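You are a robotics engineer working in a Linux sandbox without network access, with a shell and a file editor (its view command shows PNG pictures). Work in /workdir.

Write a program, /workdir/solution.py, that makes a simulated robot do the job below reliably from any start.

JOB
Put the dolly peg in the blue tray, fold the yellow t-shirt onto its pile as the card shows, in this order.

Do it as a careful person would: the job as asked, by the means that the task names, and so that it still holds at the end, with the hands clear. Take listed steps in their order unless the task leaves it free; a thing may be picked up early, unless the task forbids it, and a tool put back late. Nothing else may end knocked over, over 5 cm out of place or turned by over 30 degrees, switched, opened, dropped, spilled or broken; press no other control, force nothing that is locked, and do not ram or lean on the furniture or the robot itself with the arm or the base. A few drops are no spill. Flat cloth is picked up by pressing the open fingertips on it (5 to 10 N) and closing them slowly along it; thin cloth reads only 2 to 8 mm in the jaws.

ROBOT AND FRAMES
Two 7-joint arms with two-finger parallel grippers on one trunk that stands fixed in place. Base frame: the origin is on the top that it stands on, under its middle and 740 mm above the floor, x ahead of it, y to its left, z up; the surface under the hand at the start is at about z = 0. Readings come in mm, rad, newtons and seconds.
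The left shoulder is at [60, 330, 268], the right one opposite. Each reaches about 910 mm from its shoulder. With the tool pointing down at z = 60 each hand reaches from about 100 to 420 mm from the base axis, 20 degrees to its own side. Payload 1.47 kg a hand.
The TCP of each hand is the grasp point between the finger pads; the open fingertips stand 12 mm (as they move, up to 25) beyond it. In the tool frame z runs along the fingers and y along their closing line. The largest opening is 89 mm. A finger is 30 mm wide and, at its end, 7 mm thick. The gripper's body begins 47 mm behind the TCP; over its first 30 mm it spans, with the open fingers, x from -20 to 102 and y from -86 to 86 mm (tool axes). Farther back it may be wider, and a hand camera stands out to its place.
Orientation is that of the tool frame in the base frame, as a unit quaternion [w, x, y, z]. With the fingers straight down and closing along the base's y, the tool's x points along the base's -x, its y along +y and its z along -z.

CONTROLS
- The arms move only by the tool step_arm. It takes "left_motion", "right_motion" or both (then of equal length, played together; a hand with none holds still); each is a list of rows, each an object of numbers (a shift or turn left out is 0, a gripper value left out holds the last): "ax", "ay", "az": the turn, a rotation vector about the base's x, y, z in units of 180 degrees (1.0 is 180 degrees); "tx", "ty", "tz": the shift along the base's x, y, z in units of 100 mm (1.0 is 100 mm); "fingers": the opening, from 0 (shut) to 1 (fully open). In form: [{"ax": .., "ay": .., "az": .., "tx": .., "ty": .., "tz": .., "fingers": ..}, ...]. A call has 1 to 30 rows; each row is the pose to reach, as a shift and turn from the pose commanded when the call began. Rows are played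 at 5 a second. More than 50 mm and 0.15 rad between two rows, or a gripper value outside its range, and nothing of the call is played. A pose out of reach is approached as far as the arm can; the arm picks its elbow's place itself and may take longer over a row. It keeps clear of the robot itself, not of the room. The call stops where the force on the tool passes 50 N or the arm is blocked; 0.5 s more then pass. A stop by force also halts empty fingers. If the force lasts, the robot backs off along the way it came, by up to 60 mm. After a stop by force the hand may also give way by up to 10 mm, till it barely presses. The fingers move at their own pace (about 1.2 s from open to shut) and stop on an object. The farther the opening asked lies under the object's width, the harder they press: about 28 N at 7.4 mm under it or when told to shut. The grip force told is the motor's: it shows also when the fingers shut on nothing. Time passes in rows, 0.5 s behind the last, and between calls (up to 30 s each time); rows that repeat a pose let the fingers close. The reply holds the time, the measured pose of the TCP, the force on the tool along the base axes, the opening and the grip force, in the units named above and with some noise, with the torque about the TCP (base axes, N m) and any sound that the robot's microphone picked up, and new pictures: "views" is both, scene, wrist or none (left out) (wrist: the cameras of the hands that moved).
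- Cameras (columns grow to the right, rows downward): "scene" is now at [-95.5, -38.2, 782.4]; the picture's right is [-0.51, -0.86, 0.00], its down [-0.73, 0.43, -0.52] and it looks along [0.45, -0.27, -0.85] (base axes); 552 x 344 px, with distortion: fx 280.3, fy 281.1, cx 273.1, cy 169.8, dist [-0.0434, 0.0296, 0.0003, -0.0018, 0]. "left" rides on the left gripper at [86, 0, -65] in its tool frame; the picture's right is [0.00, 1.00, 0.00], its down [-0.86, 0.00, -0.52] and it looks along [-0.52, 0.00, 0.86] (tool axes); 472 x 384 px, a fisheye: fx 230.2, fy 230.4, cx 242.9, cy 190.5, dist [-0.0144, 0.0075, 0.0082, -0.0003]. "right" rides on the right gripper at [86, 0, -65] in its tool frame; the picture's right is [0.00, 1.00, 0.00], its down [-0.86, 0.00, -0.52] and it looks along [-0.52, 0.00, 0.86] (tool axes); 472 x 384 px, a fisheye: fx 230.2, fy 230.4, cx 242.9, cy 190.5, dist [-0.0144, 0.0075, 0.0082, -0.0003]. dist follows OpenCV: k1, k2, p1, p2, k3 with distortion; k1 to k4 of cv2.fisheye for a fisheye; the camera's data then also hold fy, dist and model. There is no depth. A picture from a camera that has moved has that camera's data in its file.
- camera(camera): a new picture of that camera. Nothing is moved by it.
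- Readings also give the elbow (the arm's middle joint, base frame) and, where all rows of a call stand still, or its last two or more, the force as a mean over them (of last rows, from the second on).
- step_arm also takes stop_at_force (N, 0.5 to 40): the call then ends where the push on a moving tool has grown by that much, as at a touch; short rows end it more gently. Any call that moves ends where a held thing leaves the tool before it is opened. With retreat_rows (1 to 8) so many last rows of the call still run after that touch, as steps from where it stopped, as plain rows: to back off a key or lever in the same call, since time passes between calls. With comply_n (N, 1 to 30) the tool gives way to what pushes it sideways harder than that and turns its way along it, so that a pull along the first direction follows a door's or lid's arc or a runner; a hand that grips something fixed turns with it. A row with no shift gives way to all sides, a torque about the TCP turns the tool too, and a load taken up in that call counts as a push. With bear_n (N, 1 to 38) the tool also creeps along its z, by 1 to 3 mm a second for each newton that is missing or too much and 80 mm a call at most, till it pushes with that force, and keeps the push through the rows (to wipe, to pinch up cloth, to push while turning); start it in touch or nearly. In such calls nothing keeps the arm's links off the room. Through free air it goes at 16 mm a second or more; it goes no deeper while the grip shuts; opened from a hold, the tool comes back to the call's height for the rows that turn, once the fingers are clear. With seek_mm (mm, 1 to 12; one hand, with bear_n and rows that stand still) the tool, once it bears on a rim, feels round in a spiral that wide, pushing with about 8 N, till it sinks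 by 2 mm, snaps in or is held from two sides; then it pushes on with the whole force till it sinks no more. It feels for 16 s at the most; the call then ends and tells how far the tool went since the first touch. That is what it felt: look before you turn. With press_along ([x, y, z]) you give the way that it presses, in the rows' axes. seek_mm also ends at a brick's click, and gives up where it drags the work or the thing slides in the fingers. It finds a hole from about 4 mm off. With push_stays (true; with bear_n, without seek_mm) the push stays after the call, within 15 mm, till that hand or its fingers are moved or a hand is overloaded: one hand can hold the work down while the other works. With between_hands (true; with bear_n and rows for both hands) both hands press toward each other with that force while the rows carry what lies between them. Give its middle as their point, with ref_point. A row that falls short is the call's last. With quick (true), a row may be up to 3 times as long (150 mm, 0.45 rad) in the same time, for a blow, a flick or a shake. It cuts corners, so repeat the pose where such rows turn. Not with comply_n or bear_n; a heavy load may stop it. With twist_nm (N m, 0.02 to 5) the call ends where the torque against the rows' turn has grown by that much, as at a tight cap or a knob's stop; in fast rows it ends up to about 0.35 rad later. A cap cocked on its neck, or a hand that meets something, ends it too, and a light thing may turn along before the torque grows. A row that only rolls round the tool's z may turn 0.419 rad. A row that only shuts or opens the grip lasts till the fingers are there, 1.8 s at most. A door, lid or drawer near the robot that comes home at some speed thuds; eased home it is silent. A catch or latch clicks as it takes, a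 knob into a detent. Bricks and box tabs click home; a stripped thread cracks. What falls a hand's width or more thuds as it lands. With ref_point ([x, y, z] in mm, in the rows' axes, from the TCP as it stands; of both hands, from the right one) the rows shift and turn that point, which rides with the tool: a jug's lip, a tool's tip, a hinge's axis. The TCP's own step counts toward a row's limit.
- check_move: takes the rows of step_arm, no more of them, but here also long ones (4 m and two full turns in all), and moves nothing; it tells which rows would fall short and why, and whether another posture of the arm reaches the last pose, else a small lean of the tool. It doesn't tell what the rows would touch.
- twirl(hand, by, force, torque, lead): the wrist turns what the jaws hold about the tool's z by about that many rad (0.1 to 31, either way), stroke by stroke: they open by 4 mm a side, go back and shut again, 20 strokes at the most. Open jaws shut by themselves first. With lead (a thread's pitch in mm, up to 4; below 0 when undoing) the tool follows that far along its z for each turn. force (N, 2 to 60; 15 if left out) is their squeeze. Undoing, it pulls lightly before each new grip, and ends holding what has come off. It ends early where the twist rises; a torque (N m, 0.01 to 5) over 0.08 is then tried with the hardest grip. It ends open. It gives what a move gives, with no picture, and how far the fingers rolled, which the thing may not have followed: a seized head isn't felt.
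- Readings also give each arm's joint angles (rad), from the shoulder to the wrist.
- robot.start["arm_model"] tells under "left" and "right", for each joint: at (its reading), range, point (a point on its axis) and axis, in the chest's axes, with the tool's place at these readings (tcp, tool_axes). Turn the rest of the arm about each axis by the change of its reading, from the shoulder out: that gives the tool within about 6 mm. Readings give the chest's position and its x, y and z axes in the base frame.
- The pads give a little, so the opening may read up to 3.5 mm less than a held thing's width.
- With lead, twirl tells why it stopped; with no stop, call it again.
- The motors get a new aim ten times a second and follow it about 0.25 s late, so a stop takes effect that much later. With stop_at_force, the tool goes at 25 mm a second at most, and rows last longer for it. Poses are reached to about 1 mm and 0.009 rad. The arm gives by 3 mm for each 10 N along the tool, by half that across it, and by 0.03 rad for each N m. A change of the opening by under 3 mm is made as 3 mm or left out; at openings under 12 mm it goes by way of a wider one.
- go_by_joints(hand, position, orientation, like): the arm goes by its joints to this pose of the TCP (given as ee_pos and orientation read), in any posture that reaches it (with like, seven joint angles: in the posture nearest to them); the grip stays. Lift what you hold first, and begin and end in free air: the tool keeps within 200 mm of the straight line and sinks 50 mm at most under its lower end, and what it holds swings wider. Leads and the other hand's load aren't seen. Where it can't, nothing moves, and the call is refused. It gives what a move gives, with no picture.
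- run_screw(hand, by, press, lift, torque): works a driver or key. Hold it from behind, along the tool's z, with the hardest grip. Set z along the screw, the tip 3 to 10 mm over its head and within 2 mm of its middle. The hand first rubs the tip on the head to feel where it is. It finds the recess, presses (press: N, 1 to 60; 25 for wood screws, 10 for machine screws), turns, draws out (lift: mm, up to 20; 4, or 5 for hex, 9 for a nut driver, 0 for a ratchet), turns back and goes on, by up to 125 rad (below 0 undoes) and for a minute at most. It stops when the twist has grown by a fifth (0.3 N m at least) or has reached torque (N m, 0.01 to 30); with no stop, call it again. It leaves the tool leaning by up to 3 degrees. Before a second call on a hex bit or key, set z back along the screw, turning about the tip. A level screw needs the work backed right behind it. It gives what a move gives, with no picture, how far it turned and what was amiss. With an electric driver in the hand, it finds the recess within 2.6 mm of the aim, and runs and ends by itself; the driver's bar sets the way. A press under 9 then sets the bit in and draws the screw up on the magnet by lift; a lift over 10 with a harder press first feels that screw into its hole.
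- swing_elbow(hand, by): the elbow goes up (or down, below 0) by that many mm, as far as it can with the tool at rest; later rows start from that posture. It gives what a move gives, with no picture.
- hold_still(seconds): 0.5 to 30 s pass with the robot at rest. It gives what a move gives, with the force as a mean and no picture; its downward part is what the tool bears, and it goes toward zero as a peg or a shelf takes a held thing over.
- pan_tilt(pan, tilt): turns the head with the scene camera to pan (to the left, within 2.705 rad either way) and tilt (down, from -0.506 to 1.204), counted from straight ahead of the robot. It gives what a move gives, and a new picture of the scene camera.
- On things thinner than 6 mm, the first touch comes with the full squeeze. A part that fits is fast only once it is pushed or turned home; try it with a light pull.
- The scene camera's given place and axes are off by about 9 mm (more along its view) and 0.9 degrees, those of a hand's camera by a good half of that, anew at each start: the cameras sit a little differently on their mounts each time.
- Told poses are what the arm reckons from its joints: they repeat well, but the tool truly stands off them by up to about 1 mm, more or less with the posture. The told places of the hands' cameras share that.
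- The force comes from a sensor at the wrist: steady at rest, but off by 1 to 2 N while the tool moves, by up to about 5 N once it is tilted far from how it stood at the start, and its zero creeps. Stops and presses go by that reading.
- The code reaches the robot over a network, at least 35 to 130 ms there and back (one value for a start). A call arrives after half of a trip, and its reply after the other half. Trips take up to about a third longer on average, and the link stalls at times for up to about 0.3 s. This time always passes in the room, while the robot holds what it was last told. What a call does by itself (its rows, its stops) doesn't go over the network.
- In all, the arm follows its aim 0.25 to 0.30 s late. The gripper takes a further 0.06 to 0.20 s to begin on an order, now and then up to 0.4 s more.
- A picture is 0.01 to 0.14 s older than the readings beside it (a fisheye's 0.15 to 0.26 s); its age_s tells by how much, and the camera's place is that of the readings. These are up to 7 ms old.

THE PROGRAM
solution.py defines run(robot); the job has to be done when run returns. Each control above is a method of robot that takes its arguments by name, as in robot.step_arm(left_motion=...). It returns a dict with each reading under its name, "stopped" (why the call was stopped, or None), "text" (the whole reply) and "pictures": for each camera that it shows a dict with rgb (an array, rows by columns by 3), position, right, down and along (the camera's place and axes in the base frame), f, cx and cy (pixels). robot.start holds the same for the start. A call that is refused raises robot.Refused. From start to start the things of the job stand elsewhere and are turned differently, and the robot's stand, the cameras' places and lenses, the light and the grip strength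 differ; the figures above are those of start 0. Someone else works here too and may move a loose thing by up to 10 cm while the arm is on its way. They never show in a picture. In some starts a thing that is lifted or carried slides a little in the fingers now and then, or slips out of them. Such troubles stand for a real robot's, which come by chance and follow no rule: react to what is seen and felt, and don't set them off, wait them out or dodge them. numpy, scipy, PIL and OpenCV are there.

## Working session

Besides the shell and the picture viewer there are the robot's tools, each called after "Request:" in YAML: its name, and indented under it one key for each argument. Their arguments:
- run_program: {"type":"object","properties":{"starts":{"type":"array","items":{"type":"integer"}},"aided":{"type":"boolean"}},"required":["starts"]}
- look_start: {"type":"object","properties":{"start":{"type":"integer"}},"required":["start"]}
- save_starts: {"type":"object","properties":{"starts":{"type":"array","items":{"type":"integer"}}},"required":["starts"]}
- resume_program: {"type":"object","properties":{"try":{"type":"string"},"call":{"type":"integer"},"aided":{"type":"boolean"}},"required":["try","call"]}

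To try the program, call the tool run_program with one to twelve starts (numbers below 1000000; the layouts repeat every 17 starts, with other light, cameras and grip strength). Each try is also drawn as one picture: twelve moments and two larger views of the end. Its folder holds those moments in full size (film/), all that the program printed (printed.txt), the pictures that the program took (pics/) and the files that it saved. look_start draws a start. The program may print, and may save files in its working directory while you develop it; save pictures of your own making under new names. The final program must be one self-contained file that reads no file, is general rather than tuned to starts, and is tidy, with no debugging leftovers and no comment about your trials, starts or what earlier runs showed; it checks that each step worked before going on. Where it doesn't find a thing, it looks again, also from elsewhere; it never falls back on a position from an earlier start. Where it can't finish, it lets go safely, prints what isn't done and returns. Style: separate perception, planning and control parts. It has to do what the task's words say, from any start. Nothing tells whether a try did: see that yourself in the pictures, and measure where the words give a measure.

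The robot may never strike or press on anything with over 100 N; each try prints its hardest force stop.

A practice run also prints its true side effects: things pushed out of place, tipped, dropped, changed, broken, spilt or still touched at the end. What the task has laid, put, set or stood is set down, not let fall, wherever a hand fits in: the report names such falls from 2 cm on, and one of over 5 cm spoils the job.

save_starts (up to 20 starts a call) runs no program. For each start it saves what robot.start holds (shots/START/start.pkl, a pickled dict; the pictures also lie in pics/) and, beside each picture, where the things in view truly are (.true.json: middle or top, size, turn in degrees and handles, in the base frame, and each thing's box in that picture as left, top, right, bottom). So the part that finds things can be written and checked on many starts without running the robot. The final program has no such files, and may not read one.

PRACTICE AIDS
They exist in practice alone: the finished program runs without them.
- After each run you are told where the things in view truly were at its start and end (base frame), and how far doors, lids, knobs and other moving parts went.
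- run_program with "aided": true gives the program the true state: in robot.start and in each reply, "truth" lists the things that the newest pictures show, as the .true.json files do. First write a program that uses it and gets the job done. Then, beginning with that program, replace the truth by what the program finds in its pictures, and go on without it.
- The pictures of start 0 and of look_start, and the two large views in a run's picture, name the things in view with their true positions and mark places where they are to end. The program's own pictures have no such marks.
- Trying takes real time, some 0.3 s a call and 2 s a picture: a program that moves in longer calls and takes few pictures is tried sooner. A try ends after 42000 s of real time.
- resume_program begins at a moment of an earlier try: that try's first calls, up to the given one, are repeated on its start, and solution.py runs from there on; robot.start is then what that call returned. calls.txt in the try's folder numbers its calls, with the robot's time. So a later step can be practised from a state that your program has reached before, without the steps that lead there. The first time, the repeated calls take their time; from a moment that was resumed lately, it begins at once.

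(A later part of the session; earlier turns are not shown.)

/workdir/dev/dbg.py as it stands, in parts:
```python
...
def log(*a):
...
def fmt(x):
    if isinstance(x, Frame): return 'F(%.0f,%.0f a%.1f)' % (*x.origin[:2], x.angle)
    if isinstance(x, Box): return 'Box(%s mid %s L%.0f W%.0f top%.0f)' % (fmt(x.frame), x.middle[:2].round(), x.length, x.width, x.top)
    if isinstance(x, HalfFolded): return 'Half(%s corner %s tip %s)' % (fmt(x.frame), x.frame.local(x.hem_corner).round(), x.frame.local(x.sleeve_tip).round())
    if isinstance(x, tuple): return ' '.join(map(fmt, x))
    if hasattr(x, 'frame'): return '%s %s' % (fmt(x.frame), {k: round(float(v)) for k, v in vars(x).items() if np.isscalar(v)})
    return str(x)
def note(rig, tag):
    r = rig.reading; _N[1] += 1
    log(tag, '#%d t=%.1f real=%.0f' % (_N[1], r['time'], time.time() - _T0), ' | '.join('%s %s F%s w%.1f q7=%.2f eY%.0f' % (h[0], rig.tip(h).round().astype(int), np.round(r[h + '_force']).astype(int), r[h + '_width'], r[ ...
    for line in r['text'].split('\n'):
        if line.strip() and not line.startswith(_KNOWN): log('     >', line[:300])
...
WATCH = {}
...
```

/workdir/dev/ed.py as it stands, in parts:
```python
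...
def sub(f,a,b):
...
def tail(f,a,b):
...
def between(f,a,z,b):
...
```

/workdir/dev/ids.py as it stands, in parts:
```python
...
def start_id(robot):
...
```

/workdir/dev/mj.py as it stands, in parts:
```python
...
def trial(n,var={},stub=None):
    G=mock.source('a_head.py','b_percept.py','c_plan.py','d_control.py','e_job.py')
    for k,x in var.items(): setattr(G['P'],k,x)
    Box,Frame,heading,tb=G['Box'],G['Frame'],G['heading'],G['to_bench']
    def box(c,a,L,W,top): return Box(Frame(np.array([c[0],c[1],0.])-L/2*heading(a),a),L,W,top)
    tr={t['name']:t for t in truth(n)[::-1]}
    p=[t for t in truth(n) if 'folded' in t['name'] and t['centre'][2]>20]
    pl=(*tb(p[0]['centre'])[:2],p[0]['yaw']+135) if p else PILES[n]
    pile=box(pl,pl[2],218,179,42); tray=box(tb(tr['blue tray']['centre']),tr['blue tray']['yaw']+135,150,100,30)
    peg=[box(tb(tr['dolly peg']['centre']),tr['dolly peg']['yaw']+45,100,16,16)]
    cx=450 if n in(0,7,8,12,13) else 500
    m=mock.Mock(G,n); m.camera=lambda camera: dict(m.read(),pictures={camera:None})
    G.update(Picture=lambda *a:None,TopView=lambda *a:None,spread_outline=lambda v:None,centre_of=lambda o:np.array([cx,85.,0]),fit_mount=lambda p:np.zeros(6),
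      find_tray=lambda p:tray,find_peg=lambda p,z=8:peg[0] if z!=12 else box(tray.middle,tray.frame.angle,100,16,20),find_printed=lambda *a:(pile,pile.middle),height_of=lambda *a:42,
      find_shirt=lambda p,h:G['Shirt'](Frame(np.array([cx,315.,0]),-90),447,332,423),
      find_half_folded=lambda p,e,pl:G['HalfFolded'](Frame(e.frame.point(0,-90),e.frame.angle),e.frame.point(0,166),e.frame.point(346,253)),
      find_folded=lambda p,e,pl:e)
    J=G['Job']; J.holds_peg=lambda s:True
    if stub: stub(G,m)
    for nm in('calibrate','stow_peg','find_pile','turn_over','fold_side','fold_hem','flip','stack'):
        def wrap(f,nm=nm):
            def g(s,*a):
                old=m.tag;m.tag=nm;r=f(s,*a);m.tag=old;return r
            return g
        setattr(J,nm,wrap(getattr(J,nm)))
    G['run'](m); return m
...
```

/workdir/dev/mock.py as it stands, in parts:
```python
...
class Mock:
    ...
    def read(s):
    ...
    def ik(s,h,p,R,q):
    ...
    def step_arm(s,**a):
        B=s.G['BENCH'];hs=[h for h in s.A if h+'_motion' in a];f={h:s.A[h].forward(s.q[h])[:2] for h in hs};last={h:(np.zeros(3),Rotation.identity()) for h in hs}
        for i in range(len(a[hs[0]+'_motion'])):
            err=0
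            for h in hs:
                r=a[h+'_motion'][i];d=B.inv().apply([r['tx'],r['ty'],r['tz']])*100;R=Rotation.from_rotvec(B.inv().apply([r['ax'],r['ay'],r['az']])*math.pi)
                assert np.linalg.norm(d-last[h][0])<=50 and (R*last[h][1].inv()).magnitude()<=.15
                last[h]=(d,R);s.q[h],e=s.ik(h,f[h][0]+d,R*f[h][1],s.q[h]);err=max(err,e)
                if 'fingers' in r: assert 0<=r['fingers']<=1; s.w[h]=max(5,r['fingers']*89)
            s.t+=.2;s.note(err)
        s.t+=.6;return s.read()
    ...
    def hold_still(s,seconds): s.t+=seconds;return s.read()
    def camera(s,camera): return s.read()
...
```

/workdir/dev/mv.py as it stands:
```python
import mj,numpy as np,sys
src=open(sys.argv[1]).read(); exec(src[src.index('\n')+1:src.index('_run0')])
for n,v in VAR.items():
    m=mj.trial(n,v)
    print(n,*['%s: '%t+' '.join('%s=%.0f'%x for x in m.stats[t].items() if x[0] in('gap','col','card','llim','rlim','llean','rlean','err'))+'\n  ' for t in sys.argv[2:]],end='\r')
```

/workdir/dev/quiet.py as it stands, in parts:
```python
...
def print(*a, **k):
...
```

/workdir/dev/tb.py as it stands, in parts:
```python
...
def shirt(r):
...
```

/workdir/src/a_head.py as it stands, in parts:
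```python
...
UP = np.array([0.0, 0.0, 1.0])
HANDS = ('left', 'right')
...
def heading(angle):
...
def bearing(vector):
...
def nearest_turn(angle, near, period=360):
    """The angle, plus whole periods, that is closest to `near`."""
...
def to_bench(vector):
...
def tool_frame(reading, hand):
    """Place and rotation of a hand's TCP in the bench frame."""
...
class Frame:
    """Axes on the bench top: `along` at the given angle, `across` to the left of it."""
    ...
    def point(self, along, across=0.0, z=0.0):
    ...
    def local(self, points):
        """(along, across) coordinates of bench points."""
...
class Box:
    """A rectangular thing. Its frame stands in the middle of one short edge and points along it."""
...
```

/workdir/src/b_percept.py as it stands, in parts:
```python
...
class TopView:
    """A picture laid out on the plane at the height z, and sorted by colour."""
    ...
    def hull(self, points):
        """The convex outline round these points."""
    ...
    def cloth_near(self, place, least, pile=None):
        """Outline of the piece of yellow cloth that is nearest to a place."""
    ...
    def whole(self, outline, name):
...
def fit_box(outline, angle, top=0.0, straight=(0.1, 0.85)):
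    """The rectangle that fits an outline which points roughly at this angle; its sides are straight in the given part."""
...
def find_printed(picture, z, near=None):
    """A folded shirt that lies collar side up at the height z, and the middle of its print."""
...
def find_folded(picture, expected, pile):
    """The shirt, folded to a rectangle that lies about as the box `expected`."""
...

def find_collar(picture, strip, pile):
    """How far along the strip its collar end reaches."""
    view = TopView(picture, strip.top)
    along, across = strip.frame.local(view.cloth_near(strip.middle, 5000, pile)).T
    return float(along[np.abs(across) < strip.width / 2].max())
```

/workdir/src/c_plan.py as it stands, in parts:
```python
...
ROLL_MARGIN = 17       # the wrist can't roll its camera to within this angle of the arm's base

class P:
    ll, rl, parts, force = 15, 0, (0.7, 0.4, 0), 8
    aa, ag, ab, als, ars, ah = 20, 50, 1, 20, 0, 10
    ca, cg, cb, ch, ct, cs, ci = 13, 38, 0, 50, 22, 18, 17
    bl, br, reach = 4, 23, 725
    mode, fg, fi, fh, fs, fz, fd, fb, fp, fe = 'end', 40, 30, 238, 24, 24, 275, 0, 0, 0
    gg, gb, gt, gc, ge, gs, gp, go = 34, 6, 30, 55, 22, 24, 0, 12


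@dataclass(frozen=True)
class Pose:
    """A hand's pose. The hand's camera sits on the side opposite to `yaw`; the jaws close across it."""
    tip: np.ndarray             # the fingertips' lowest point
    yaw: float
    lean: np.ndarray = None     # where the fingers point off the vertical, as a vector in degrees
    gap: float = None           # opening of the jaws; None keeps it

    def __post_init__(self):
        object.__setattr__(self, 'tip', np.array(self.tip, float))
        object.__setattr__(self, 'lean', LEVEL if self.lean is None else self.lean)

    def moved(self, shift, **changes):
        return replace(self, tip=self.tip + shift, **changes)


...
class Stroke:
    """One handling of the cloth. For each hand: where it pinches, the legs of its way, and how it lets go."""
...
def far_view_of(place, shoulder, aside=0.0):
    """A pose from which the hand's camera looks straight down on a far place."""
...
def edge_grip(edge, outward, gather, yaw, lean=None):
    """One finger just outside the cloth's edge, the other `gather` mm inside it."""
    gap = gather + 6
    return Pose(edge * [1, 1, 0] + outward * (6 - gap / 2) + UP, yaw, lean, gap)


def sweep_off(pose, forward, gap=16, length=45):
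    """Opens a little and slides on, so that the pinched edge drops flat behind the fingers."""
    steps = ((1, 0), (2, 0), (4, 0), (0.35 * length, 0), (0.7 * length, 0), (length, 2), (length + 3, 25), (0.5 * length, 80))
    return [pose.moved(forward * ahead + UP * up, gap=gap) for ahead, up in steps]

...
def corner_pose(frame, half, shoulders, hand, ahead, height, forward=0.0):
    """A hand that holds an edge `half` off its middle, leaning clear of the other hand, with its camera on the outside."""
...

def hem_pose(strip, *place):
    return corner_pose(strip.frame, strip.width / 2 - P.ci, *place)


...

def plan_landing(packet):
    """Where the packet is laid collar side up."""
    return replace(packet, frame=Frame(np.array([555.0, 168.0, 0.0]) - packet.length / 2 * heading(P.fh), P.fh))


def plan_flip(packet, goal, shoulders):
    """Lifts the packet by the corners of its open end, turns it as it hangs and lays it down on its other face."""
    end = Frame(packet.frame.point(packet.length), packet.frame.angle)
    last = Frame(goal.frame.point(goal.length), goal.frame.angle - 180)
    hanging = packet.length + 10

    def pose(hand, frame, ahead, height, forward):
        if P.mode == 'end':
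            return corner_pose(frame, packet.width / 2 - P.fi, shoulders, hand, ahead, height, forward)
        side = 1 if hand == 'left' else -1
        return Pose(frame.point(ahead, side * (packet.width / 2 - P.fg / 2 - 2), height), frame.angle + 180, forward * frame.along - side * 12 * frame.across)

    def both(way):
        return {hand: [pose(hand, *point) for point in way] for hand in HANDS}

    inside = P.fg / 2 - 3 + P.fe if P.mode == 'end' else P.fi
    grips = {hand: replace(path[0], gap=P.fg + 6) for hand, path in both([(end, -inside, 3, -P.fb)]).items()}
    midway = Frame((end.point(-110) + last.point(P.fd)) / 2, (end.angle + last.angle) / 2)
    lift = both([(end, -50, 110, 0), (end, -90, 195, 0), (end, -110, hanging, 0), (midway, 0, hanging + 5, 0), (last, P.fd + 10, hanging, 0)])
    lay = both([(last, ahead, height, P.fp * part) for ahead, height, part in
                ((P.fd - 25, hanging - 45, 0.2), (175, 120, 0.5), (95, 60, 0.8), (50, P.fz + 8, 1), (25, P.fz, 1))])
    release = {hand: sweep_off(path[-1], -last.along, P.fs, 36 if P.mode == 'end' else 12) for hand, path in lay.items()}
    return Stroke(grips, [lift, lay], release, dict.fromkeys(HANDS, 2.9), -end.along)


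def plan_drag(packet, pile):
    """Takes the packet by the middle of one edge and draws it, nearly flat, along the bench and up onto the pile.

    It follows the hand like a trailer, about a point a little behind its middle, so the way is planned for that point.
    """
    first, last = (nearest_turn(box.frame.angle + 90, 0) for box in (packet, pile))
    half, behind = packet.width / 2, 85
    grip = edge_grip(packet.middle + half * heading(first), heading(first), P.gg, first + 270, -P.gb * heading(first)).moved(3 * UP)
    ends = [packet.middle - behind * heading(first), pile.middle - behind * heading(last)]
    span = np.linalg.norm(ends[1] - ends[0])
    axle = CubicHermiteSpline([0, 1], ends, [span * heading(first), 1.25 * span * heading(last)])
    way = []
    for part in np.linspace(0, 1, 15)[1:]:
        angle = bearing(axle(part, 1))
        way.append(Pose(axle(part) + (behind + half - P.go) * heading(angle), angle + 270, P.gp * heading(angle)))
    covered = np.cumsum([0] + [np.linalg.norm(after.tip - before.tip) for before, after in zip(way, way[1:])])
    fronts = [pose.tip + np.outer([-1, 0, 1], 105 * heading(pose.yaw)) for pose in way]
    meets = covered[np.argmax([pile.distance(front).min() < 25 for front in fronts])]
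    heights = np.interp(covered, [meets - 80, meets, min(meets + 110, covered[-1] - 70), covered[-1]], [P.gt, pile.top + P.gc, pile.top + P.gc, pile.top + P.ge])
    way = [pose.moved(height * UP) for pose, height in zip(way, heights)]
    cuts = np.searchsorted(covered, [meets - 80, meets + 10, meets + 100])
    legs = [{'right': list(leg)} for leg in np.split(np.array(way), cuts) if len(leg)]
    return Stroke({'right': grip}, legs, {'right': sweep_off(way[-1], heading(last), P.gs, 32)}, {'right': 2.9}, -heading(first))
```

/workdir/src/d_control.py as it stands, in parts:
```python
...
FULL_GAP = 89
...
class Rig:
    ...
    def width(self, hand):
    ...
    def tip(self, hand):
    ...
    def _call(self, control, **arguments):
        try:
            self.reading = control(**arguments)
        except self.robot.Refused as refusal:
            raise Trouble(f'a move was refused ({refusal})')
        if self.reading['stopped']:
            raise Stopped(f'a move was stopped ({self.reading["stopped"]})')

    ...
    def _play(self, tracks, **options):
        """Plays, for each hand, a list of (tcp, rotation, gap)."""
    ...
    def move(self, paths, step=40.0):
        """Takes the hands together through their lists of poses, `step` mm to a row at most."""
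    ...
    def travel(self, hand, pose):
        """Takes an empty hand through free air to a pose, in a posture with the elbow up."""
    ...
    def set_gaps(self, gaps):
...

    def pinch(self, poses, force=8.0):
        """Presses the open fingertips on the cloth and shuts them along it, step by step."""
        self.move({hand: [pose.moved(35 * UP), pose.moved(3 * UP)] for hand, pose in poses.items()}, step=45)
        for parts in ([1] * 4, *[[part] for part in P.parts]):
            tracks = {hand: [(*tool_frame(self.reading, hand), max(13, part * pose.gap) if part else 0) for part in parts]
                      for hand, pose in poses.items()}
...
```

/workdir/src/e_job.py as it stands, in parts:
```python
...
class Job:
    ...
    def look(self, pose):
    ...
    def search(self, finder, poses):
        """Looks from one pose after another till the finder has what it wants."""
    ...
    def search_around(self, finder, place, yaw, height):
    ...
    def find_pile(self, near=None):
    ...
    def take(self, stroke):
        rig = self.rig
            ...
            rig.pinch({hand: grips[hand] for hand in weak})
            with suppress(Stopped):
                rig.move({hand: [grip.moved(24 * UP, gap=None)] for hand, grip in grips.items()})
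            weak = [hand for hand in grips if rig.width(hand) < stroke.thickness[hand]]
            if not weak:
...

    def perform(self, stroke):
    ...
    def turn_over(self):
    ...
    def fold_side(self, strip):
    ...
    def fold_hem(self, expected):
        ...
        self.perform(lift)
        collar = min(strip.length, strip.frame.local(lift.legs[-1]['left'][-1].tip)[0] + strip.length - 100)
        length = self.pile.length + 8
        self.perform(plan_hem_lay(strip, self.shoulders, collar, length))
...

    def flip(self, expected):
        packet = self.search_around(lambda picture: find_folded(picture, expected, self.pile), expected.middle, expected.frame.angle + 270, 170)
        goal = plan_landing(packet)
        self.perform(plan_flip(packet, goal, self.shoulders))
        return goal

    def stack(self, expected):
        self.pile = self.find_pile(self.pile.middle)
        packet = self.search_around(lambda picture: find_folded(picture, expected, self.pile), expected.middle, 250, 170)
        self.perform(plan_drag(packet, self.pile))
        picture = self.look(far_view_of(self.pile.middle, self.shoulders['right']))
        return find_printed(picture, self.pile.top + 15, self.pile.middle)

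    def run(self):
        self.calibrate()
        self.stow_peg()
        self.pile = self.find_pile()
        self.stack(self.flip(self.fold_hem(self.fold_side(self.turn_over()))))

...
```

```bash
cd /workdir/dev; for s in 0 1 2 3 4 5 6 7 13 14; do python3 - <<E
import re
L=open('../runs/014_start$s/log.txt').read().split('\n')
out=[];st=''
for i,l in enumerate(L):
    if l.startswith('== '): out.append('  |') if l.split()[1] in('turn_over','fold_side') else None; st=l.split()[1]
    if l.startswith('  bear') and st in('turn_over','fold_side'):
        m=re.findall(r'\[\s*(-?\d+)\s+(-?\d+)\s+(-?\d+)\] F\[.*?\] w([\d.]+)',l)
        out.append(' '+'/'.join('%s@%s'%(x[2],x[3].split('.')[0] if float(x[3])>9 else x[3]) for x in m if int(x[2])<60))
print($s,''.join(out)[1:])
E
done; python3 sm.py 14 | cut -c1-330; grep -n "^==" -A1 ../runs/014_start0/log.txt | grep -o "^.*==.\{12\}\|t=[0-9.]* real=[0-9]*" | paste - -; sed -n '/== fold_hem/,/== flip/p' ../runs/014_start0/log.txt | cut -c1-200; cat ids.py ed.py; tail -5 ../runs/014_start0/calls.txt
```

```text
0  | 2@50/5@29 4@33/6@19 5@18/5@9 5@4.0/5@3.6  | 4@22/5@26 4@15/5@18 4@12/5@12 3@1.6/5@4.0 3@32/6@2.0 4@22/6@2.0 4@12/6@2.0 3@3.2/6@2.0
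1  | 6@50/5@30 8@33/5@20 8@19/5@11 8@3.6/4@4.0  | 4@22/3@26 4@15/3@17 4@11/3@11 3@2.8/3@2.4
2  | 5@50/5@30 7@33/5@20 8@18/5@9 8@4.0/5@3.3  | 3@22/3@26 3@15/3@18 3@12/3@10 3@4.3/3@2.3
3  | 5@50/5@30 8@35/5@20 9@19/5@11 8@4.3/5@4.1  | 4@21/4@26 4@15/4@16 4@12/4@12 4@4.3/3@2.7
4  | 4@50/5@30 6@35/5@20 7@19/5@10 7@4.5/5@4.0  | 3@22/3@24 3@15/3@16 3@12/3@11 3@2.4/3@2.9
5  | 5@50/5@30 7@33/5@20 7@17/5@10 7@4.2/5@3.4  | 4@22/3@26 4@15/4@16 4@12/3@10 3@3.0/3@2.7
6  | 5@50/5@30 7@33/6@20 7@20/6@12 7@4.4/5@3.7  | 3@21/4@25 3@15/5@18 3@13/4@10 3@3.3/4@3.3
7  | 2@50/5@30 4@35/5@20 5@18/5@10 5@4.5/5@3.9  | 3@22/3@26 3@15/3@18 3@12/3@11 3@4.5/3@2.8
13  | 2@50/5@30 4@35/5@20 5@19/5@10 5@5.9/4@3.9  | 3@21/3@26 4@15/4@18 4@12/4@12 3@3.1/3@2.0
14  | 4@50/4@30 6@33/5@20 6@20/5@10 6@4.0/4@4.0  | 3@22/3@26 3@16/3@16 3@10/3@12 2@2.8/3@2.4
start0 0 {}
    |over p4.0/3.6 H4.0/3.6 |side ((271,81 a-16.1) corner [ -7. 248.] tip [325. 348.]) p1.6/4.0 p3.2/2.0 H3.2/2.0 |_hem ((294,180 a-15.1) L445 W171) p4.8/3.2 p4.8/5.6 H4.4/5.6 |flip ((302,143 a-10.9) L233 W182) p3.2/4.0 H3.2/4.0 |tack ((585,246 a238.6) L206 W203) p4.0 H3.6 top ['86.0'] real 5540 max 388
start1 1 {'gc': 35, 'gt': 18, 'fg': 46, 'fi': 26}
    |over p3.6/4.0 H3.6/3.6 |side ((301,72 a-14.2) corner [ -4. 239.] tip [326. 342.]) p2.8/2.4 H2.8/2.4 |_hem ((325,166 a-12.8) L442 W177) p4.0/3.6 H4.0/3.6 |flip ((321,153 a-13.0) L217 W185) p5.6/6.8 H5.6/5.2 |tack ((578,235 a243.5) L218 W183) p5.2 H4.8 top ['79.0'] real 4898 max 413
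start2 2 {'mode': 'side', 'reach': 780, 'fg': 30, 'fi': 36, 'fp': 35, 'fh': 255, 'fz': 32}
    |over p4.0/3.3 H4.0/3.3 |side ((273,73 a-15.2) corner [-11. 229.] tip [319. 344.]) p4.3/2.3 H2.0/2.3 |_hem ((301,168 a-13.3) L436 W185) p5.0/4.0 H5.0/4.0 |flip ((368,137 a-11.6) L224 W203) p3.6/4.0 H3.3/4.0 |tack ((593,205 a244.2) L200 W280) p6.3 H6.3 top ['80.0'] real 4700 max 476
start3 3 {'gc': 80, 'gt': 50, 'fg': 34, 'fb': 6, 'reach': 705}
    |over p4.3/4.1 H4.3/4.1 |side ((266,78 a-15.7) corner [-11. 239.] tip [319. 347.]) p4.3/2.7 H2.4/2.4 |_hem ((293,173 a-14.2) L437 W180) p4.3/4.3 H4.3/4.3 |flip ((292,160 a-14.2) L221 W194) p4.3/4.1 H4.3/4.1 |tack ((584,243 a243.0) L210 W191) p4.1 H4.1 top ['77.0'] real 4958 max 396
start4 4 {'gg': 26, 'gb': 8, 'fg': 50, 'fb': 4, 'reach': 705}
    |over p4.5/4.0 H4.5/3.5 |side ((264,71 a-14.5) corner [ -5. 245.] tip [328. 348.]) p2.4/2.9 H2.4/2.9 |_hem ((295,166 a-12.3) L439 W172) p5.1/4.5 H5.1/4.5 |flip ((295,161 a-15.2) L227 W190) p top ['33.0'] real 3750 max 423
start5 5 {'gg': 44, 'gb': 4, 'fi': 36, 'bl': 10}
    |over p4.2/3.4 H4.2/3.4 |side ((266,76 a-15.5) corner [ -6. 238.] tip [326. 346.]) p3.0/2.7 H2.7/2.3 |_hem ((295,173 a-14.5) L438 W180) p6.5/5.7 H6.1/4.9 |flip ((312,161 a-14.7) L222 W201) p5.3/3.4 H4.9/3.4 |tack ((580,235 a245.0) L205 W195) p7.2 H6.8 top ['81.0'] real 4980 max 450
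start6 6 {'fz': 18, 'fs': 18, 'gs': 18, 'fe': 8, 'fg': 36, 'fp': 20}
    |over p4.4/3.7 H4.1/3.7 |side ((272,80 a-16.1) corner [ -7. 243.] tip [322. 346.]) p3.3/3.3 H3.0/2.2 |_hem ((300,175 a-14.7) L436 W178) p6.3/4.8 H5.9/4.8 |flip ((313,160 a-15.9) L224 W191) p4.8/5.9 H4.8/5.9 |tack ((586,232 a241.3) L208 W186) p3.7 H3.7 top ['81.0'] real 4866 max 448
start7 7 {'mode': 'side', 'reach': 780, 'fg': 30, 'fi': 30, 'fp': 15, 'fh': 280, 'fz': 32, 'gg': 40}
    |over p4.5/3.9 H4.5/3.9 |side ((268,79 a-15.7) corner [ -7. 243.] tip [318. 340.]) p4.5/2.8 H2.5/2.8 |_hem ((295,174 a-14.8) L439 W181) p5.9/5.3 H5.9/4.8 |flip ((375,154 a-16.6) L229 W202) p5.3/4.5 p2.0/4.5 p3.9/4.5 H3.9/4.5 |tack ((489,171 a303.0) L220 W233) p3.6 H3.6 find_printed FAILED NotSeen('the pile is not in view') t
start13 13 {'mode': 'side', 'reach': 780, 'fg': 38, 'fi': 36, 'fp': 50, 'fh': 240, 'fz': 32, 'gc': 45}
    |over p5.9/3.9 H3.9/3.9 |side ((268,79 a-15.6) corner [ -5. 250.] tip [329. 350.]) p3.1/2.0 H2.7/2.0 |_hem ((294,173 a-13.7) L441 W181) p2.7/4.7 p5.9/4.3 H5.9/4.3 |flip ((371,155 a-12.9) L234 W202) p0.0/6.2 p0.0/5.9 p1.6/5.9 H1.6/5.9 top ['65.0'] real 5289 max 353
start14 14 {'mode': 'side', 'reach': 780, 'fg': 24, 'fi': 44, 'fp': 35, 'fh': 255, 'fz': 32, 'gg': 28}
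    |over p4.0/4.0 H4.0/3.6 |side ((263,78 a-15.7) corner [ -7. 240.] tip [315. 337.]) p2.8/2.4 H2.4/2.4 |_hem ((290,174 a-14.6) L436 W180) p4.8/4.4 H4.8/4.0 |flip ((370,142 a-15.1) L229 W197) p7.2/4.0 H6.4/4.0 |tack ((595,196 a234.3) L205 W246) p4.4 H4.4 top ['81.0'] real 5277 max 439
t=2.9 real=9	t=25.7 real=85
t=69.7 real=227	74:== fold_side B
t=109.9 real=1002	100:== fold_hem Bo
t=152.6 real=2800	127:== flip Box(F(
t=202.1 real=4429	167:== stack Box(F
t=246.1 real=5199	
== fold_hem Box(F(298,175 a-16.1) mid [514. 113.] L450 W185 top6)
  jump #91 t=152.6 real=2800 l [200 479 250] F[0 0 0] w15.9 q7=-0.48 eY283 | r [523 144 250] F[0 0 0] w15.9 q7=-0.36 eY-197
  step #92 t=154.4 real=2809 l [200 479 250] F[0 0 0] w15.9 q7=-0.48 eY283 | r [524 144 249] F[0 0 0] w88.8 q7=-0.36 eY-197
    pic 16_fold_hem #94
      truth [[291, 160, 9], [303, 187, 20], [598, 35, 20], [634, 158, 5], [709, 72, 2]] top 27.0
    find_folded -> Box(F(294,180 a-15.1) mid [509. 122.] L445 W171 top6)
  jump #95 t=160.3 real=2832 l [200 479 250] F[0 0 0] w15.9 q7=-0.48 eY283 | r [289 110 114] F[0 0 0] w88.8 q7=2.83 eY-219
  jump #96 t=163.7 real=2840 l [324 242 115] F[0 0 0] w15.9 q7=1.10 eY281 | r [289 110 114] F[ 0  0 -1] w88.8 q7=2.83 eY-219
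  step #97 t=165.4 real=2918 l [323 243   8] F[0 0 0] w38.4 q7=1.02 eY284 | r [289 111   6] F[ 2 -1  4] w38.4 q7=2.85 eY-166
  bear #98 t=166.9 real=3052 l [325 243   4] F[-3  3  9] w39.2 q7=1.02 eY285 | r [289 112   5] F[ 1 -1  7] w38.8 q7=2.85 eY-165
  bear #99 t=168.9 real=3284 l [326 243   5] F[-2  2  9] w25.6 q7=1.02 eY284 | r [289 113   6] F[ 0 -1  8] w26.8 q7=2.85 eY-165
  bear #100 t=170.3 real=3534 l [326 243   5] F[0 0 8] w13.6 q7=1.02 eY284 | r [290 113   6] F[ 3 -1  8] w15.2 q7=2.84 eY-165
  bear #101 t=175.9 real=3805 l [326 243   5] F[-1  2  9] w4.8 q7=1.02 eY285 | r [289 114   7] F[2 0 8] w3.2 q7=2.85 eY-165
  step #102 t=177.0 real=3852 l [322 242  24] F[-1  0  0] w4.8 q7=1.03 eY284 | r [287 107  21] F[1 0 0] w3.2 q7=2.82 eY-185
  step #103 t=177.8 real=3886 l [324 243  10] F[-1  0  0] w4.8 q7=1.03 eY284 | r [289 111   7] F[0 0 6] w3.2 q7=2.82 eY-167
  step #104 t=180.5 real=4014 l [324 243   9] F[0 0 0] w4.8 q7=1.03 eY284 | r [289 111   9] F[0 0 0] w38.0 q7=2.81 eY-169
  step #105 t=181.5 real=4056 l [324 243   9] F[0 0 0] w4.8 q7=1.03 eY284 | r [293 110   3] F[0 0 5] w48.4 q7=2.84 eY-163
  bear #106 t=182.9 real=4112 l [324 243   9] F[0 0 0] w4.8 q7=1.03 eY284 | r [293 110   3] F[ 0 -2  8] w48.8 q7=2.85 eY-163
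  bear #107 t=184.3 real=4148 l [324 243   9] F[0 0 0] w4.8 q7=1.03 eY284 | r [294 111   5] F[ 3 -1  8] w32.5 q7=2.85 eY-166
  bear #108 t=185.6 real=4176 l [324 243   9] F[0 0 0] w4.8 q7=1.03 eY284 | r [294 112   6] F[2 0 8] w18.8 q7=2.85 eY-166
  bear #109 t=187.0 real=4216 l [324 243   9] F[0 0 0] w4.8 q7=1.03 eY284 | r [293 112   6] F[ 2 -1  7] w5.6 q7=2.85 eY-166
  step #110 t=187.8 real=4241 l [324 242  30] F[-1  0  0] w4.4 q7=1.04 eY285 | r [291 106  21] F[1 0 0] w5.6 q7=2.79 eY-187
    HELD fold_hem {'left': 4.4, 'right': 5.6}
  step #111 t=190.2 real=4305 l [198 277 154] F[-1  0  0] w4.4 q7=1.01 eY279 | r [162 145 150] F[1 0 0] w5.2 q7=2.76 eY-240
  step #112 t=193.2 real=4377 l [502 194  53] F[-1  0 -1] w4.4 q7=1.28 eY272 | r [466  61  53] F[1 0 0] w5.2 q7=2.35 eY-171
  step #113 t=195.7 real=4414 l [519 189 134] F[ 0  1 -1] w17.6 q7=1.29 eY273 | r [483  58 133] F[ 1 -1  0] w18.0 q7=2.48 eY-220
  jump #114 t=198.4 real=4422 l [200 480 251] F[0 0 0] w17.6 q7=-0.47 eY285 | r [483  58 133] F[1 0 0] w18.0 q7=2.48 eY-219
== flip Box(F(293,180 a-15.1) mid [403. 150.] L227 W183 top14)
IDS = {(456.7, -74.5, 267.6): 0, (490.7, -24.7, 278.7): 1, (456.9, -73.1, 254.0): 2, (389.6, -38.6, 294.9): 3, (388.7, -41.6, 331.1): 4, (462.0, -29.0, 316.5): 5, (455.5, -81.4, 287.4): 6, (390.2, -32.0, 298.8): 7, (494.3, -31.6, 295.0): 8, (504.1, -10.9, 301.2): 9, (387.5, -57.3, 331.6): 10, (459.1, -63.3, 250.8): 11, (462.9, 4.7, 313.0): 12, (458.9, -58.1, 212.5): 13, (461.8, -26.6, 266.9): 14, (462.5, -8.5, 339.2): 15, (383.8, -76.9, 339.6): 16}
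def start_id(robot):
    p = np.array(robot.start["left_ee_pos"])
    return min(IDS.items(), key=lambda kv: np.linalg.norm(p - kv[0]))[1]
import os
os.chdir('/workdir/src')
def sub(f,a,b):
    s=open(f).read(); assert s.count(a)==1,(f,a,s.count(a)); open(f,'w').write(s.replace(a,b))
def tail(f,a,b):
    s=open(f).read(); assert s.count(a)==1,(f,a,s.count(a)); open(f,'w').write(s[:s.index(a)]+b)
def between(f,a,z,b):
    s=open(f).read(); assert s.count(a)==1,(f,a,s.count(a)); i=s.index(a); j=s.index(z,i); open(f,'w').write(s[:i]+b+s[j:])
173 279.6 s camera
174 282.3 s go_by_joints
175 283.9 s step_arm
176 285.0 s hold_still
177 285.1 s camera
```

```bash
cd /workdir/dev; python3 - <<'E'
import re,glob
for d in sorted(glob.glob('../runs/014_start*'))[:6]:
    L=[l for l in open(d+'/log.txt') if re.match(r'  (bear|step|jump)',l)]
    o=[]
    for a,b,c in zip(L,L[1:],L[2:]):
        if b.startswith('  bear') and not c.startswith('  bear'):
            t=lambda l:float(re.search(r't=([\d.]+)',l)[1]); r=lambda l:int(re.search(r'real=(\d+)',l)[1])
            o.append('%s:%.1fs(%d)'%('/'.join(re.findall(r' w(\d+)',a)),t(b)-t(a),r(b)-r(a)))
    print(*o)
E
grep -n "     >" ../runs/014_start[04]/log.txt | cut -d'>' -f2 | cut -c1-150| sed 's/[0-9.]\+/N/g' | sort | uniq -c | sort -rn | head -20; grep -B3 -A12 "left the tool" ../runs/014_start4/log.txt | cut -c1-220 | tail -22
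```

```text
18/9:5.6s(180) 12/12:5.6s(388) 12/2:1.8s(101) 13/15:5.6s(271) 4/18:1.4s(40) 18/17:5.6s(173) 24/15:2.4s(37)
19/11:5.6s(187) 11/11:5.6s(380) 12/12:1.9s(126) 18/20:1.8s(105) 24/14:5.6s(172)
19/10:5.6s(175) 12/12:5.6s(353) 15/16:1.8s(145) 19/4:1.5s(132) 17/16:1.8s(55) 22/5:1.6s(40) 26/5:1.4s(35)
20/10:5.6s(198) 10/12:5.6s(382) 15/14:5.6s(374) 13/12:5.6s(341) 23/13:5.5s(137)
18/9:1.9s(70) 12/10:5.5s(476) 14/15:1.8s(114) 15/15:5.6s(396) 24/13:5.6s(132)
19/11:5.8s(189) 12/12:5.7s(396) 14/14:2.3s(158) 15/15:2.1s(138) 24/15:1.5s(45)
      1  stopped in row N (right hand): the held thing left the tool; the commanded pose is now the measured one
      truth [[503, 73, 12], [525, 146, 2], [377, 80, 17], [414, 211, 6], [491, 133, 2]] top 33.0
  bear #107 t=181.7 real=3650 l [511 170   8] F[0 1 6] w56.8 q7=1.26 eY258 | r [477  45   2] F[-2  0  8] w57.3 q7=2.61 eY-160
  bear #108 t=183.9 real=3750 l [510 170  10] F[0 1 4] w38.7 q7=1.27 eY259 | r [478  46   6] F[-2  1  6] w40.0 q7=2.60 eY-161
     > stopped in row 1 (right hand): the held thing left the tool; the commanded pose is now the measured one
```

```bash
cd /workdir; cp solution.py dev/solution_014.py; cat > solution.py <<'E'
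import time
def run(robot):
    t0 = time.time()
    for k in range(12):
        robot.camera(camera='scene')
        robot.hold_still(seconds=2)
    print('wall', round(t0 % 100000), round(time.time() % 100000), robot.start['time'])
E
```

```text
(no output)
```

Request:
resume_program:
  try: "014_start0"
  call: 4
  aided: true

```text
start 0: the program ran to its end; ended at 40 s after 24 calls; force stops 0; side effects: none; picture: runs/015_start0/film.png
truly, at the start (base frame, mm): dolly peg middle [642.0, -356.0, 8.0], turned -111.0 degrees; dolly tray top [206.0, 18.0, 4.0], turned 109.0 degrees; yellow t-shirt middle [377.0, -259.0, 2.0], its own corners (two of the hem, then the upper outer ends) [[659.0, -213.0, 2.0], [424.0, 22.0, 2.0], [118.0, -162.0, 3.0], [475.0, -519.0, 3.0]], the middle of its top edge [234.0, -402.0, 2.0], 100% lying open; folding card middle [363.0, -704.0, 133.0], turned 128.0 degrees; blue tray middle [206.0, 18.0, 15.0], turned 109.0 degrees; folded yellow t-shirt middle [725.0, -537.0, 31.0], turned 108.0 degrees; folded yellow t-shirt middle [733.0, -542.0, 10.0], turned 106.0 degrees
truly, at the end (base frame, mm): dolly peg middle [642.0, -356.0, 8.0], turned -111.0 degrees; dolly tray top [206.0, 18.0, 4.0], turned 109.0 degrees; yellow t-shirt middle [377.0, -259.0, 2.0], its own corners (two of the hem, then the upper outer ends) [[659.0, -213.0, 2.0], [424.0, 22.0, 2.0], [118.0, -162.0, 3.0], [475.0, -519.0, 3.0]], the middle of its top edge [234.0, -402.0, 2.0], 100% lying open; blue tray middle [206.0, 18.0, 15.0], turned 109.0 degrees
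wall 53190 53267 8.2
```

Request:
resume_program:
  try: "014_start1"
  call: 4
  aided: true

```text
start 1: the program ran to its end; ended at 41 s after 24 calls; force stops 0; side effects: none; picture: runs/016_start1/film.png
truly, at the start (base frame, mm): dolly peg middle [668.0, -346.0, 8.0], turned 178.0 degrees; dolly tray top [348.0, -30.0, 4.0], turned 130.0 degrees; yellow t-shirt middle [413.0, -294.0, 2.0], its own corners (two of the hem, then the upper outer ends) [[694.0, -248.0, 2.0], [459.0, -13.0, 2.0], [153.0, -197.0, 3.0], [510.0, -554.0, 3.0]], the middle of its top edge [269.0, -438.0, 2.0], 100% lying open; blue tray middle [348.0, -30.0, 15.0], turned 130.0 degrees; folding card middle [314.0, -692.0, 133.0], turned 138.0 degrees
truly, at the end (base frame, mm): dolly peg middle [668.0, -346.0, 8.0], turned 178.0 degrees; dolly tray top [348.0, -30.0, 4.0], turned 130.0 degrees; yellow t-shirt middle [413.0, -294.0, 2.0], its own corners (two of the hem, then the upper outer ends) [[694.0, -248.0, 2.0], [459.0, -13.0, 2.0], [153.0, -197.0, 3.0], [510.0, -554.0, 3.0]], the middle of its top edge [269.0, -438.0, 2.0], 100% lying open; blue tray middle [348.0, -30.0, 15.0], turned 130.0 degrees
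wall 53339 53438 8.2
```

```bash
cd /workdir; cp dev/solution_014.py solution.py; ls runs | tail -4
```

```text
014_start6
014_start7
015_start0
016_start1
```

```bash
cd /workdir/dev; cat > p15.py <<'E'
from ed import *
between('c_plan.py','class P:','@dataclass(frozen=True)\nclass Pose','''class P:
    ll, rl, parts, force, se, smax = 15, 0, (0.75, 0.52, 0.32, 0), 8, 1.0, 20
    aa, ag, ab, als, ars, ah = 20, 50, 1, 20, 0, 10
    ca, cg, cb, ch, ct, cs, ci, cl, cy, cw, cscoop = 13, 38, 0, 50, 22, 18, 17, 10, 8, 0, True
    bl, br, reach = 4, 23, 805
    mode, fg, fi, fh, fs, fz, fd, fu = 'one', 42, 22, 238, 24, 24, 240, 0
    oz, ob, oo, op, ol = 24, 0, 14, 0, 0
    gg, gb, gt, gc, ge, gs, gp, go = 38, 0, 30, 55, 22, 24, 0, 12


''')
sub('c_plan.py',"""    gap: float = None           # opening of the jaws; None keeps it
""","""    gap: float = None           # opening of the jaws; None keeps it
    brink: np.ndarray = None    # for a pinch astride a thick edge: the way from the cloth to the bare bench
""")
sub('c_plan.py',"""    return Pose(edge * [1, 1, 0] + outward * (6 - gap / 2) + UP, yaw, lean, gap)
""","""    return Pose(edge * [1, 1, 0] + outward * (6 - gap / 2) + UP, yaw, lean, gap)


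def scoop(edge, outward, gather, yaw, lean=None):
    \"\"\"An edge grip that takes all layers: the outer finger slides on the bench.\"\"\"
    return edge_grip(edge, outward, gather, yaw, lean).moved(4 * UP, brink=outward)
""")
between('c_plan.py','def hem_pose','def plan_landing','''def hem_pose(strip, *place, aside=0.0, spread=0.0):
    return corner_pose(strip.frame, strip.width / 2 - P.ci + spread, *place).moved(aside * strip.frame.across)


def plan_hem_lift(strip, shoulders):
    """Raises the hem by its corners and draws the strip back till its collar end is within reach of both hands."""
    grips = {hand: replace(hem_pose(strip, shoulders, hand, P.ca, 1, P.cb), gap=P.cg, brink=-strip.frame.along if P.cscoop else None) for hand in HANDS}
    collar = strip.frame.point(strip.length, strip.width / 2)
    back = max(0.0, np.linalg.norm((collar - shoulders['left'])[:2]) - P.reach)
    leg = {hand: [hem_pose(strip, shoulders, hand, ahead, height) for ahead, height in ((35 - back / 2, 80), (64 - back, 100))]
           for hand in HANDS}
    return Stroke(grips, [leg], {}, dict.fromkeys(HANDS, 3.0), strip.frame.along)


def plan_hem_lay(strip, shoulders, collar, length):
    """Lays the raised hem toward the collar end, now at `collar`, to leave a packet of this length."""
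    fold = collar - length
    reach = strip.length - length - 20
    way = ((-0.15, 0.78 * reach), (0.2, 0.75 * reach), (0.55, 0.55 * reach), (0.85, P.ch + 20), (1, P.ch))
    leg = {hand: [hem_pose(strip, shoulders, hand, fold + part * reach, height, -P.ct * max(part, 0) * (hand == 'right'),
                           aside=P.cy * max(part, 0), spread=P.cw)
                  for part, height in way] for hand in HANDS}
    return Stroke({}, [leg], {hand: sweep_off(path[-1], strip.frame.along, P.cs, 36) for hand, path in leg.items()})


def plan_stack(packet, pile):
    """Lifts the packet by the middle of its open end and lays it on the pile on its other face."""
    frame, mouth = packet.frame, packet.ends[1]
    grip = scoop(frame.point(mouth), frame.along, P.fg, frame.angle + 90)
    hanging = mouth - P.fg + 14
    turned = nearest_turn(pile.frame.angle + 270, 180)
    lift = [Pose(frame.point(mouth - back, 0, height), grip.yaw) for back, height in ((45, 80), (85, 150), (110, hanging + 20))]
    above = Pose(pile.frame.point(P.ob, 0, pile.top + hanging + 25), turned)
    carry = [Pose(lift[-1].tip + (above.tip - lift[-1].tip) * [part, part, 1], grip.yaw + (turned - grip.yaw) * part) for part in (0.3, 0.65, 1)]
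    end = mouth - P.oo
    lay = [Pose(pile.frame.point(P.ob + part * (end - P.ob), 0, pile.top + height), turned, P.op * part * pile.frame.along)
           for part, height in ((0.03, hanging - 5), (0.16, hanging - 35 + P.ol / 2), (0.5, 0.58 * hanging + P.ol), (0.8, P.oz + 30 + P.ol / 2), (1, P.oz))]
    legs = [{'right': leg} for leg in (lift, carry, lay[:3], lay[3:])]
    return Stroke({'right': grip}, legs, {'right': sweep_off(lay[-1], pile.frame.along, P.fs, 36)}, {'right': 2.5}, -frame.along)


''')
between('c_plan.py','def plan_flip','def plan_drag','''def plan_flip(packet, goal, shoulders):
    """Lifts the packet by the corners of its open end, turns it as it hangs and lays it down on its other face."""
    frame = packet.frame
    end = Frame(frame.point(packet.ends[0]), frame.angle)
    last = Frame(goal.frame.point(packet.ends[0]), goal.frame.angle - 180)
    hanging = packet.ends[0] - P.fg + 35

    def both(way):
        return {hand: [corner_pose(axes, packet.width / 2 - P.fi, shoulders, hand, ahead, height) for axes, ahead, height in way] for hand in HANDS}

    side = end.point(-24, packet.sides[1])
    grips = {'right': scoop(end.point(0, packet.sides[0] + P.fi), end.along, P.fg, both([(end, -15, 0)])['right'][0].yaw),
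             'left': scoop(side, end.across, P.fg, min(end.angle + 360, bearing(side - shoulders['left']) + 360 - ROLL_MARGIN))}
    midway = Frame((end.point(-110) + last.point(P.fd)) / 2, (end.angle + last.angle) / 2)
    lift = both([(end, -50, 100), (end, -90, 170), (end, -110, hanging)])
    lift['left'][0] = replace(lift['left'][0], yaw=(lift['left'][0].yaw + grips['left'].yaw) / 2)
    turn = both([(midway, 0, hanging + 5), (last, P.fd + 10, hanging)])
    lay = both([(last, ahead, height) for ahead, height in ((P.fd - 20, hanging - 50), (150, 105), (85, 58), (45, P.fz + 8), (20, P.fz))])
    lay['left'] = [replace(pose, yaw=pose.yaw + (last.angle + 270 - P.fu - pose.yaw) * part * bool(P.fu)) for pose, part in zip(lay['left'], (0.1, 0.4, 0.7, 0.9, 1))]
    release = {'right': sweep_off(lay['right'][-1], -last.along, P.fs, 36), 'left': sweep_off(lay['left'][-1], heading(last.angle + 180 - P.fu), P.fs, 36)}
    return Stroke(grips, [lift, turn, lay], release, dict.fromkeys(HANDS, 2.5), -end.along)


''')
sub('c_plan.py',"edge_grip(packet.middle + half * heading(first), heading(first), P.gg, first + 270, -P.gb * heading(first)).moved(3 * UP)","scoop(packet.middle + half * heading(first), heading(first), P.gg, first + 270)")
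sub('a_head.py','''@dataclass(frozen=True)
class Shirt:''','''@dataclass(frozen=True)
class Packet(Box):
    """The folded shirt. Its frame stands in the middle of the folded edge."""
    ends: tuple = ()     # how far its open end reaches near the right corner and in the middle
    sides: tuple = ()    # the offsets of its right and left sides near the open end


@dataclass(frozen=True)
class Shirt:''')
tail('b_percept.py','def find_collar','''def find_packet(picture, expected, pile):
    """The folded shirt, with the outer bounds of its layers at the open end."""
    view = TopView(picture, expected.top)
    outline = view.whole(view.cloth_near(expected.middle, 20000, pile), 'shirt')
    box = fit_box(view.hull(outline), expected.frame.angle, expected.top)
    along, across = box.frame.local(outline).T
    near_end = across[np.abs(along - box.length + 45) < 15]
    sides = near_end.min(), near_end.max()
    return Packet(box.frame, box.length, box.width, box.top, tuple(along[np.abs(across - offset) < 16].max() for offset in (sides[0] + 20, 0)), sides)
''')
sub('d_control.py',"""        if self.reading['stopped']:
""","""        if self.reading['stopped'] and 'left the tool' not in self.reading['stopped']:    # the jaws' width tells of losses
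""")
tail('d_control.py','    def pinch','''    def _press(self, tracks):
        self._play(tracks, bear_n=P.force, press_along=[0, 0, -1])

    def _closing_line(self, hand, brink):
        line = tool_frame(self.reading, hand)[1].apply([0, 1, 0])
        return line * np.sign(line @ brink)

    def _thickness_under(self, hand, brink):
        """The height of the cloth that the inner fingertip presses on."""
        corner = 15 * abs(tool_frame(self.reading, hand)[1].apply([1, 0, 0])[2])
        return self.tip(hand)[2] - self._closing_line(hand, brink)[2] * self.width(hand) / 2 - corner - 1

    def _astride(self, hand, brink, step, gap):
        """TCP and rotation that keep, at this opening, one fingertip on the bench and the other `step` mm higher."""
        tcp, rotation = tool_frame(self.reading, hand)
        if brink is None:
            return tcp, rotation
        line = self._closing_line(hand, brink)
        tilt = min(math.atan2(step, max(gap, 13) + 7), math.radians(P.smax)) + math.asin(line[2])
        turn = Rotation.from_rotvec(np.clip(tilt, -0.145, 0.145) * np.cross(UP, heading(bearing(line))))
        pivot = self.tip(hand) - line * gap / 2 * (self.width(hand) < gap + 3)
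        return pivot + turn.apply(tcp - pivot), turn * rotation

    def pinch(self, poses):
        """Presses the open fingertips on the cloth and shuts them along it, step by step."""
        self.move({hand: [pose.moved(35 * UP), pose.moved(3 * UP)] for hand, pose in poses.items()}, step=45)
        self._press({hand: [(*tool_frame(self.reading, hand), pose.gap)] * 4 for hand, pose in poses.items()})
        steps = {hand: self._thickness_under(hand, pose.brink) + P.se for hand, pose in poses.items() if pose.brink is not None}
        for part in (1,) * (0 if not steps else 1 + (max(steps.values()) > 6.5)) + (P.parts if steps else (0.7, 0.4, 0)):
            gaps = {hand: max(13, part * pose.gap) if part else 0 for hand, pose in poses.items()}
            self._press({hand: [(*self._astride(hand, pose.brink, steps.get(hand), gaps[hand]), gaps[hand])]
                         for hand, pose in poses.items()})
        if max(map(self.width, poses)) > 12:
            self.set_gaps(dict.fromkeys(poses, 0))
''')
sub('e_job.py',"""            with suppress(Stopped):
                rig.move({hand: [grip.moved(24 * UP, gap=None)] for hand, grip in grips.items()})
""","""            rig.move({hand: [grip.moved(24 * UP, gap=None)] for hand, grip in grips.items()})
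""")
sub('e_job.py',"+ strip.length - 100)\n        length = self.pile.length + 8","+ strip.length - 52)\n        length = self.pile.length + P.cl")
between('e_job.py','    def flip','    def run(self)','''    def flip(self, expected):
        packet = self.search_around(lambda picture: find_packet(picture, expected, self.pile), expected.middle, expected.frame.angle + 270, 170)
        goal = plan_landing(packet)
        self.perform(plan_flip(packet, goal, self.shoulders))
        return goal

    def stack(self, expected):
        self.pile = self.find_pile(self.pile.middle)
        if P.mode == 'one':
            packet = self.search_around(lambda picture: find_packet(picture, expected, self.pile), expected.middle, expected.frame.angle + 270, 170)
            self.perform(plan_stack(packet, self.pile))
        else:
            packet = self.search_around(lambda picture: find_folded(picture, expected, self.pile), expected.middle, 250, 170)
            self.perform(plan_drag(packet, self.pile))
        picture = self.look(far_view_of(self.pile.middle, self.shoulders['right']))
        return find_printed(picture, self.pile.top + 15, self.pile.middle)

''')
sub('e_job.py',"        self.stack(self.flip(self.fold_hem(self.fold_side(self.turn_over()))))","        packet = self.fold_hem(self.fold_side(self.turn_over()))\n        self.stack(packet if P.mode == 'one' else self.flip(packet))")
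sub('../dev/mj.py',"find_folded=lambda p,e,pl:e)","find_folded=lambda p,e,pl:e,find_packet=lambda p,e,pl:G['Packet'](e.frame,e.length,e.width,e.top,(e.length-15,e.length-22),(-e.width/2,e.width/2)))")
sub('../dev/mock.py',"s.q[h],e=s.ik(h,f[h][0]+d,R*f[h][1],s.q[h]);","s.q[h],e=s.ik(h,f[h][0]+d+np.array([0,0,3.*(len(a[h+'_motion'])==4 and 'bear_n' in a)]),R*f[h][1],s.q[h]);")
sub('../dev/dbg.py',"    if isinstance(x, Box): return","    if isinstance(x, Packet): return fmt(Box(x.frame, x.length, x.width, x.top)) + ' ends %s sides %s' % (np.round(x.ends), np.round(x.sides))\n    if isinstance(x, Box): return")
sub('../dev/dbg.py',"    for line in r['text']","    if 'bear' in tag: log('       torque', *['%s %s tilt %.1f z %.1f' % (h[0], (100 * tool_frame(r, h)[1].inv().apply(to_bench(r[h + '_wrist_torque']))).round(), math.degrees(math.asin(tool_frame(r, h)[1].apply([0, 1, 0])[2])), rig.tip(h)[2]) for h in HANDS])\n    for line in r['text']")
E
python3 p15.py; cat > e9.py <<'E'
WATCH.update(flip=['right', 'left'], stack=['right', 'left'])
N_ = dict(bl=-9, als=26, ci=13); T_ = dict(mode='two', cl=18)
VAR = {0: dict(), 1: dict(N_), 2: dict(N_, fg=52, op=-15), 3: dict(fg=34, se=2, cw=4), 4: dict(N_, fg=36, cw=4, ol=20), 5: dict(N_, cl=15, se=2.5, op=20), 7: dict(cl=15, fg=50, cscoop=False, oz=34), 10: dict(N_, se=0, ob=-15, fs=34),
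       6: dict(T_), 9: dict(T_, fu=90, se=2.5), 12: dict(T_, fu=45, fg=34, cw=4), 13: dict(T_, fu=90, fg=48, cl=14, gg=48)}
_run0 = run
_stack0 = Job.stack
def _stack1(self, *a):
    self.rig.travel('left', Pose((230, 360, 130), 320, 38 * heading(-35), FULL_GAP)); self.rig.set_gaps({'left': FULL_GAP})
    return _stack0(self, *a)
Job.stack = _stack1
def run(robot):
    v = VAR.get(start_id(robot), {}); log('variant', start_id(robot), v)
    for k, x in v.items(): setattr(P, k, x)
    try: _run0(robot)
    except Exception: log(traceback.format_exc()); raise
E
python3 mv.py e9.py fold_hem flip stack 2>&1 | tail -50
```

```text
Traceback (most recent call last):
  File "/workdir/dev/mv.py", line 5, in <module>
    print(n,*['%s: '%t+' '.join('%s=%.0f'%x for x in m.stats[t].items() if x[0] in('gap','col','card','llim','rlim','llean','rlean','err'))+'\n  ' for t in sys.argv[2:]],end='\r')
                                                     ~~~~~~~^^^
KeyError: 'flip'
```

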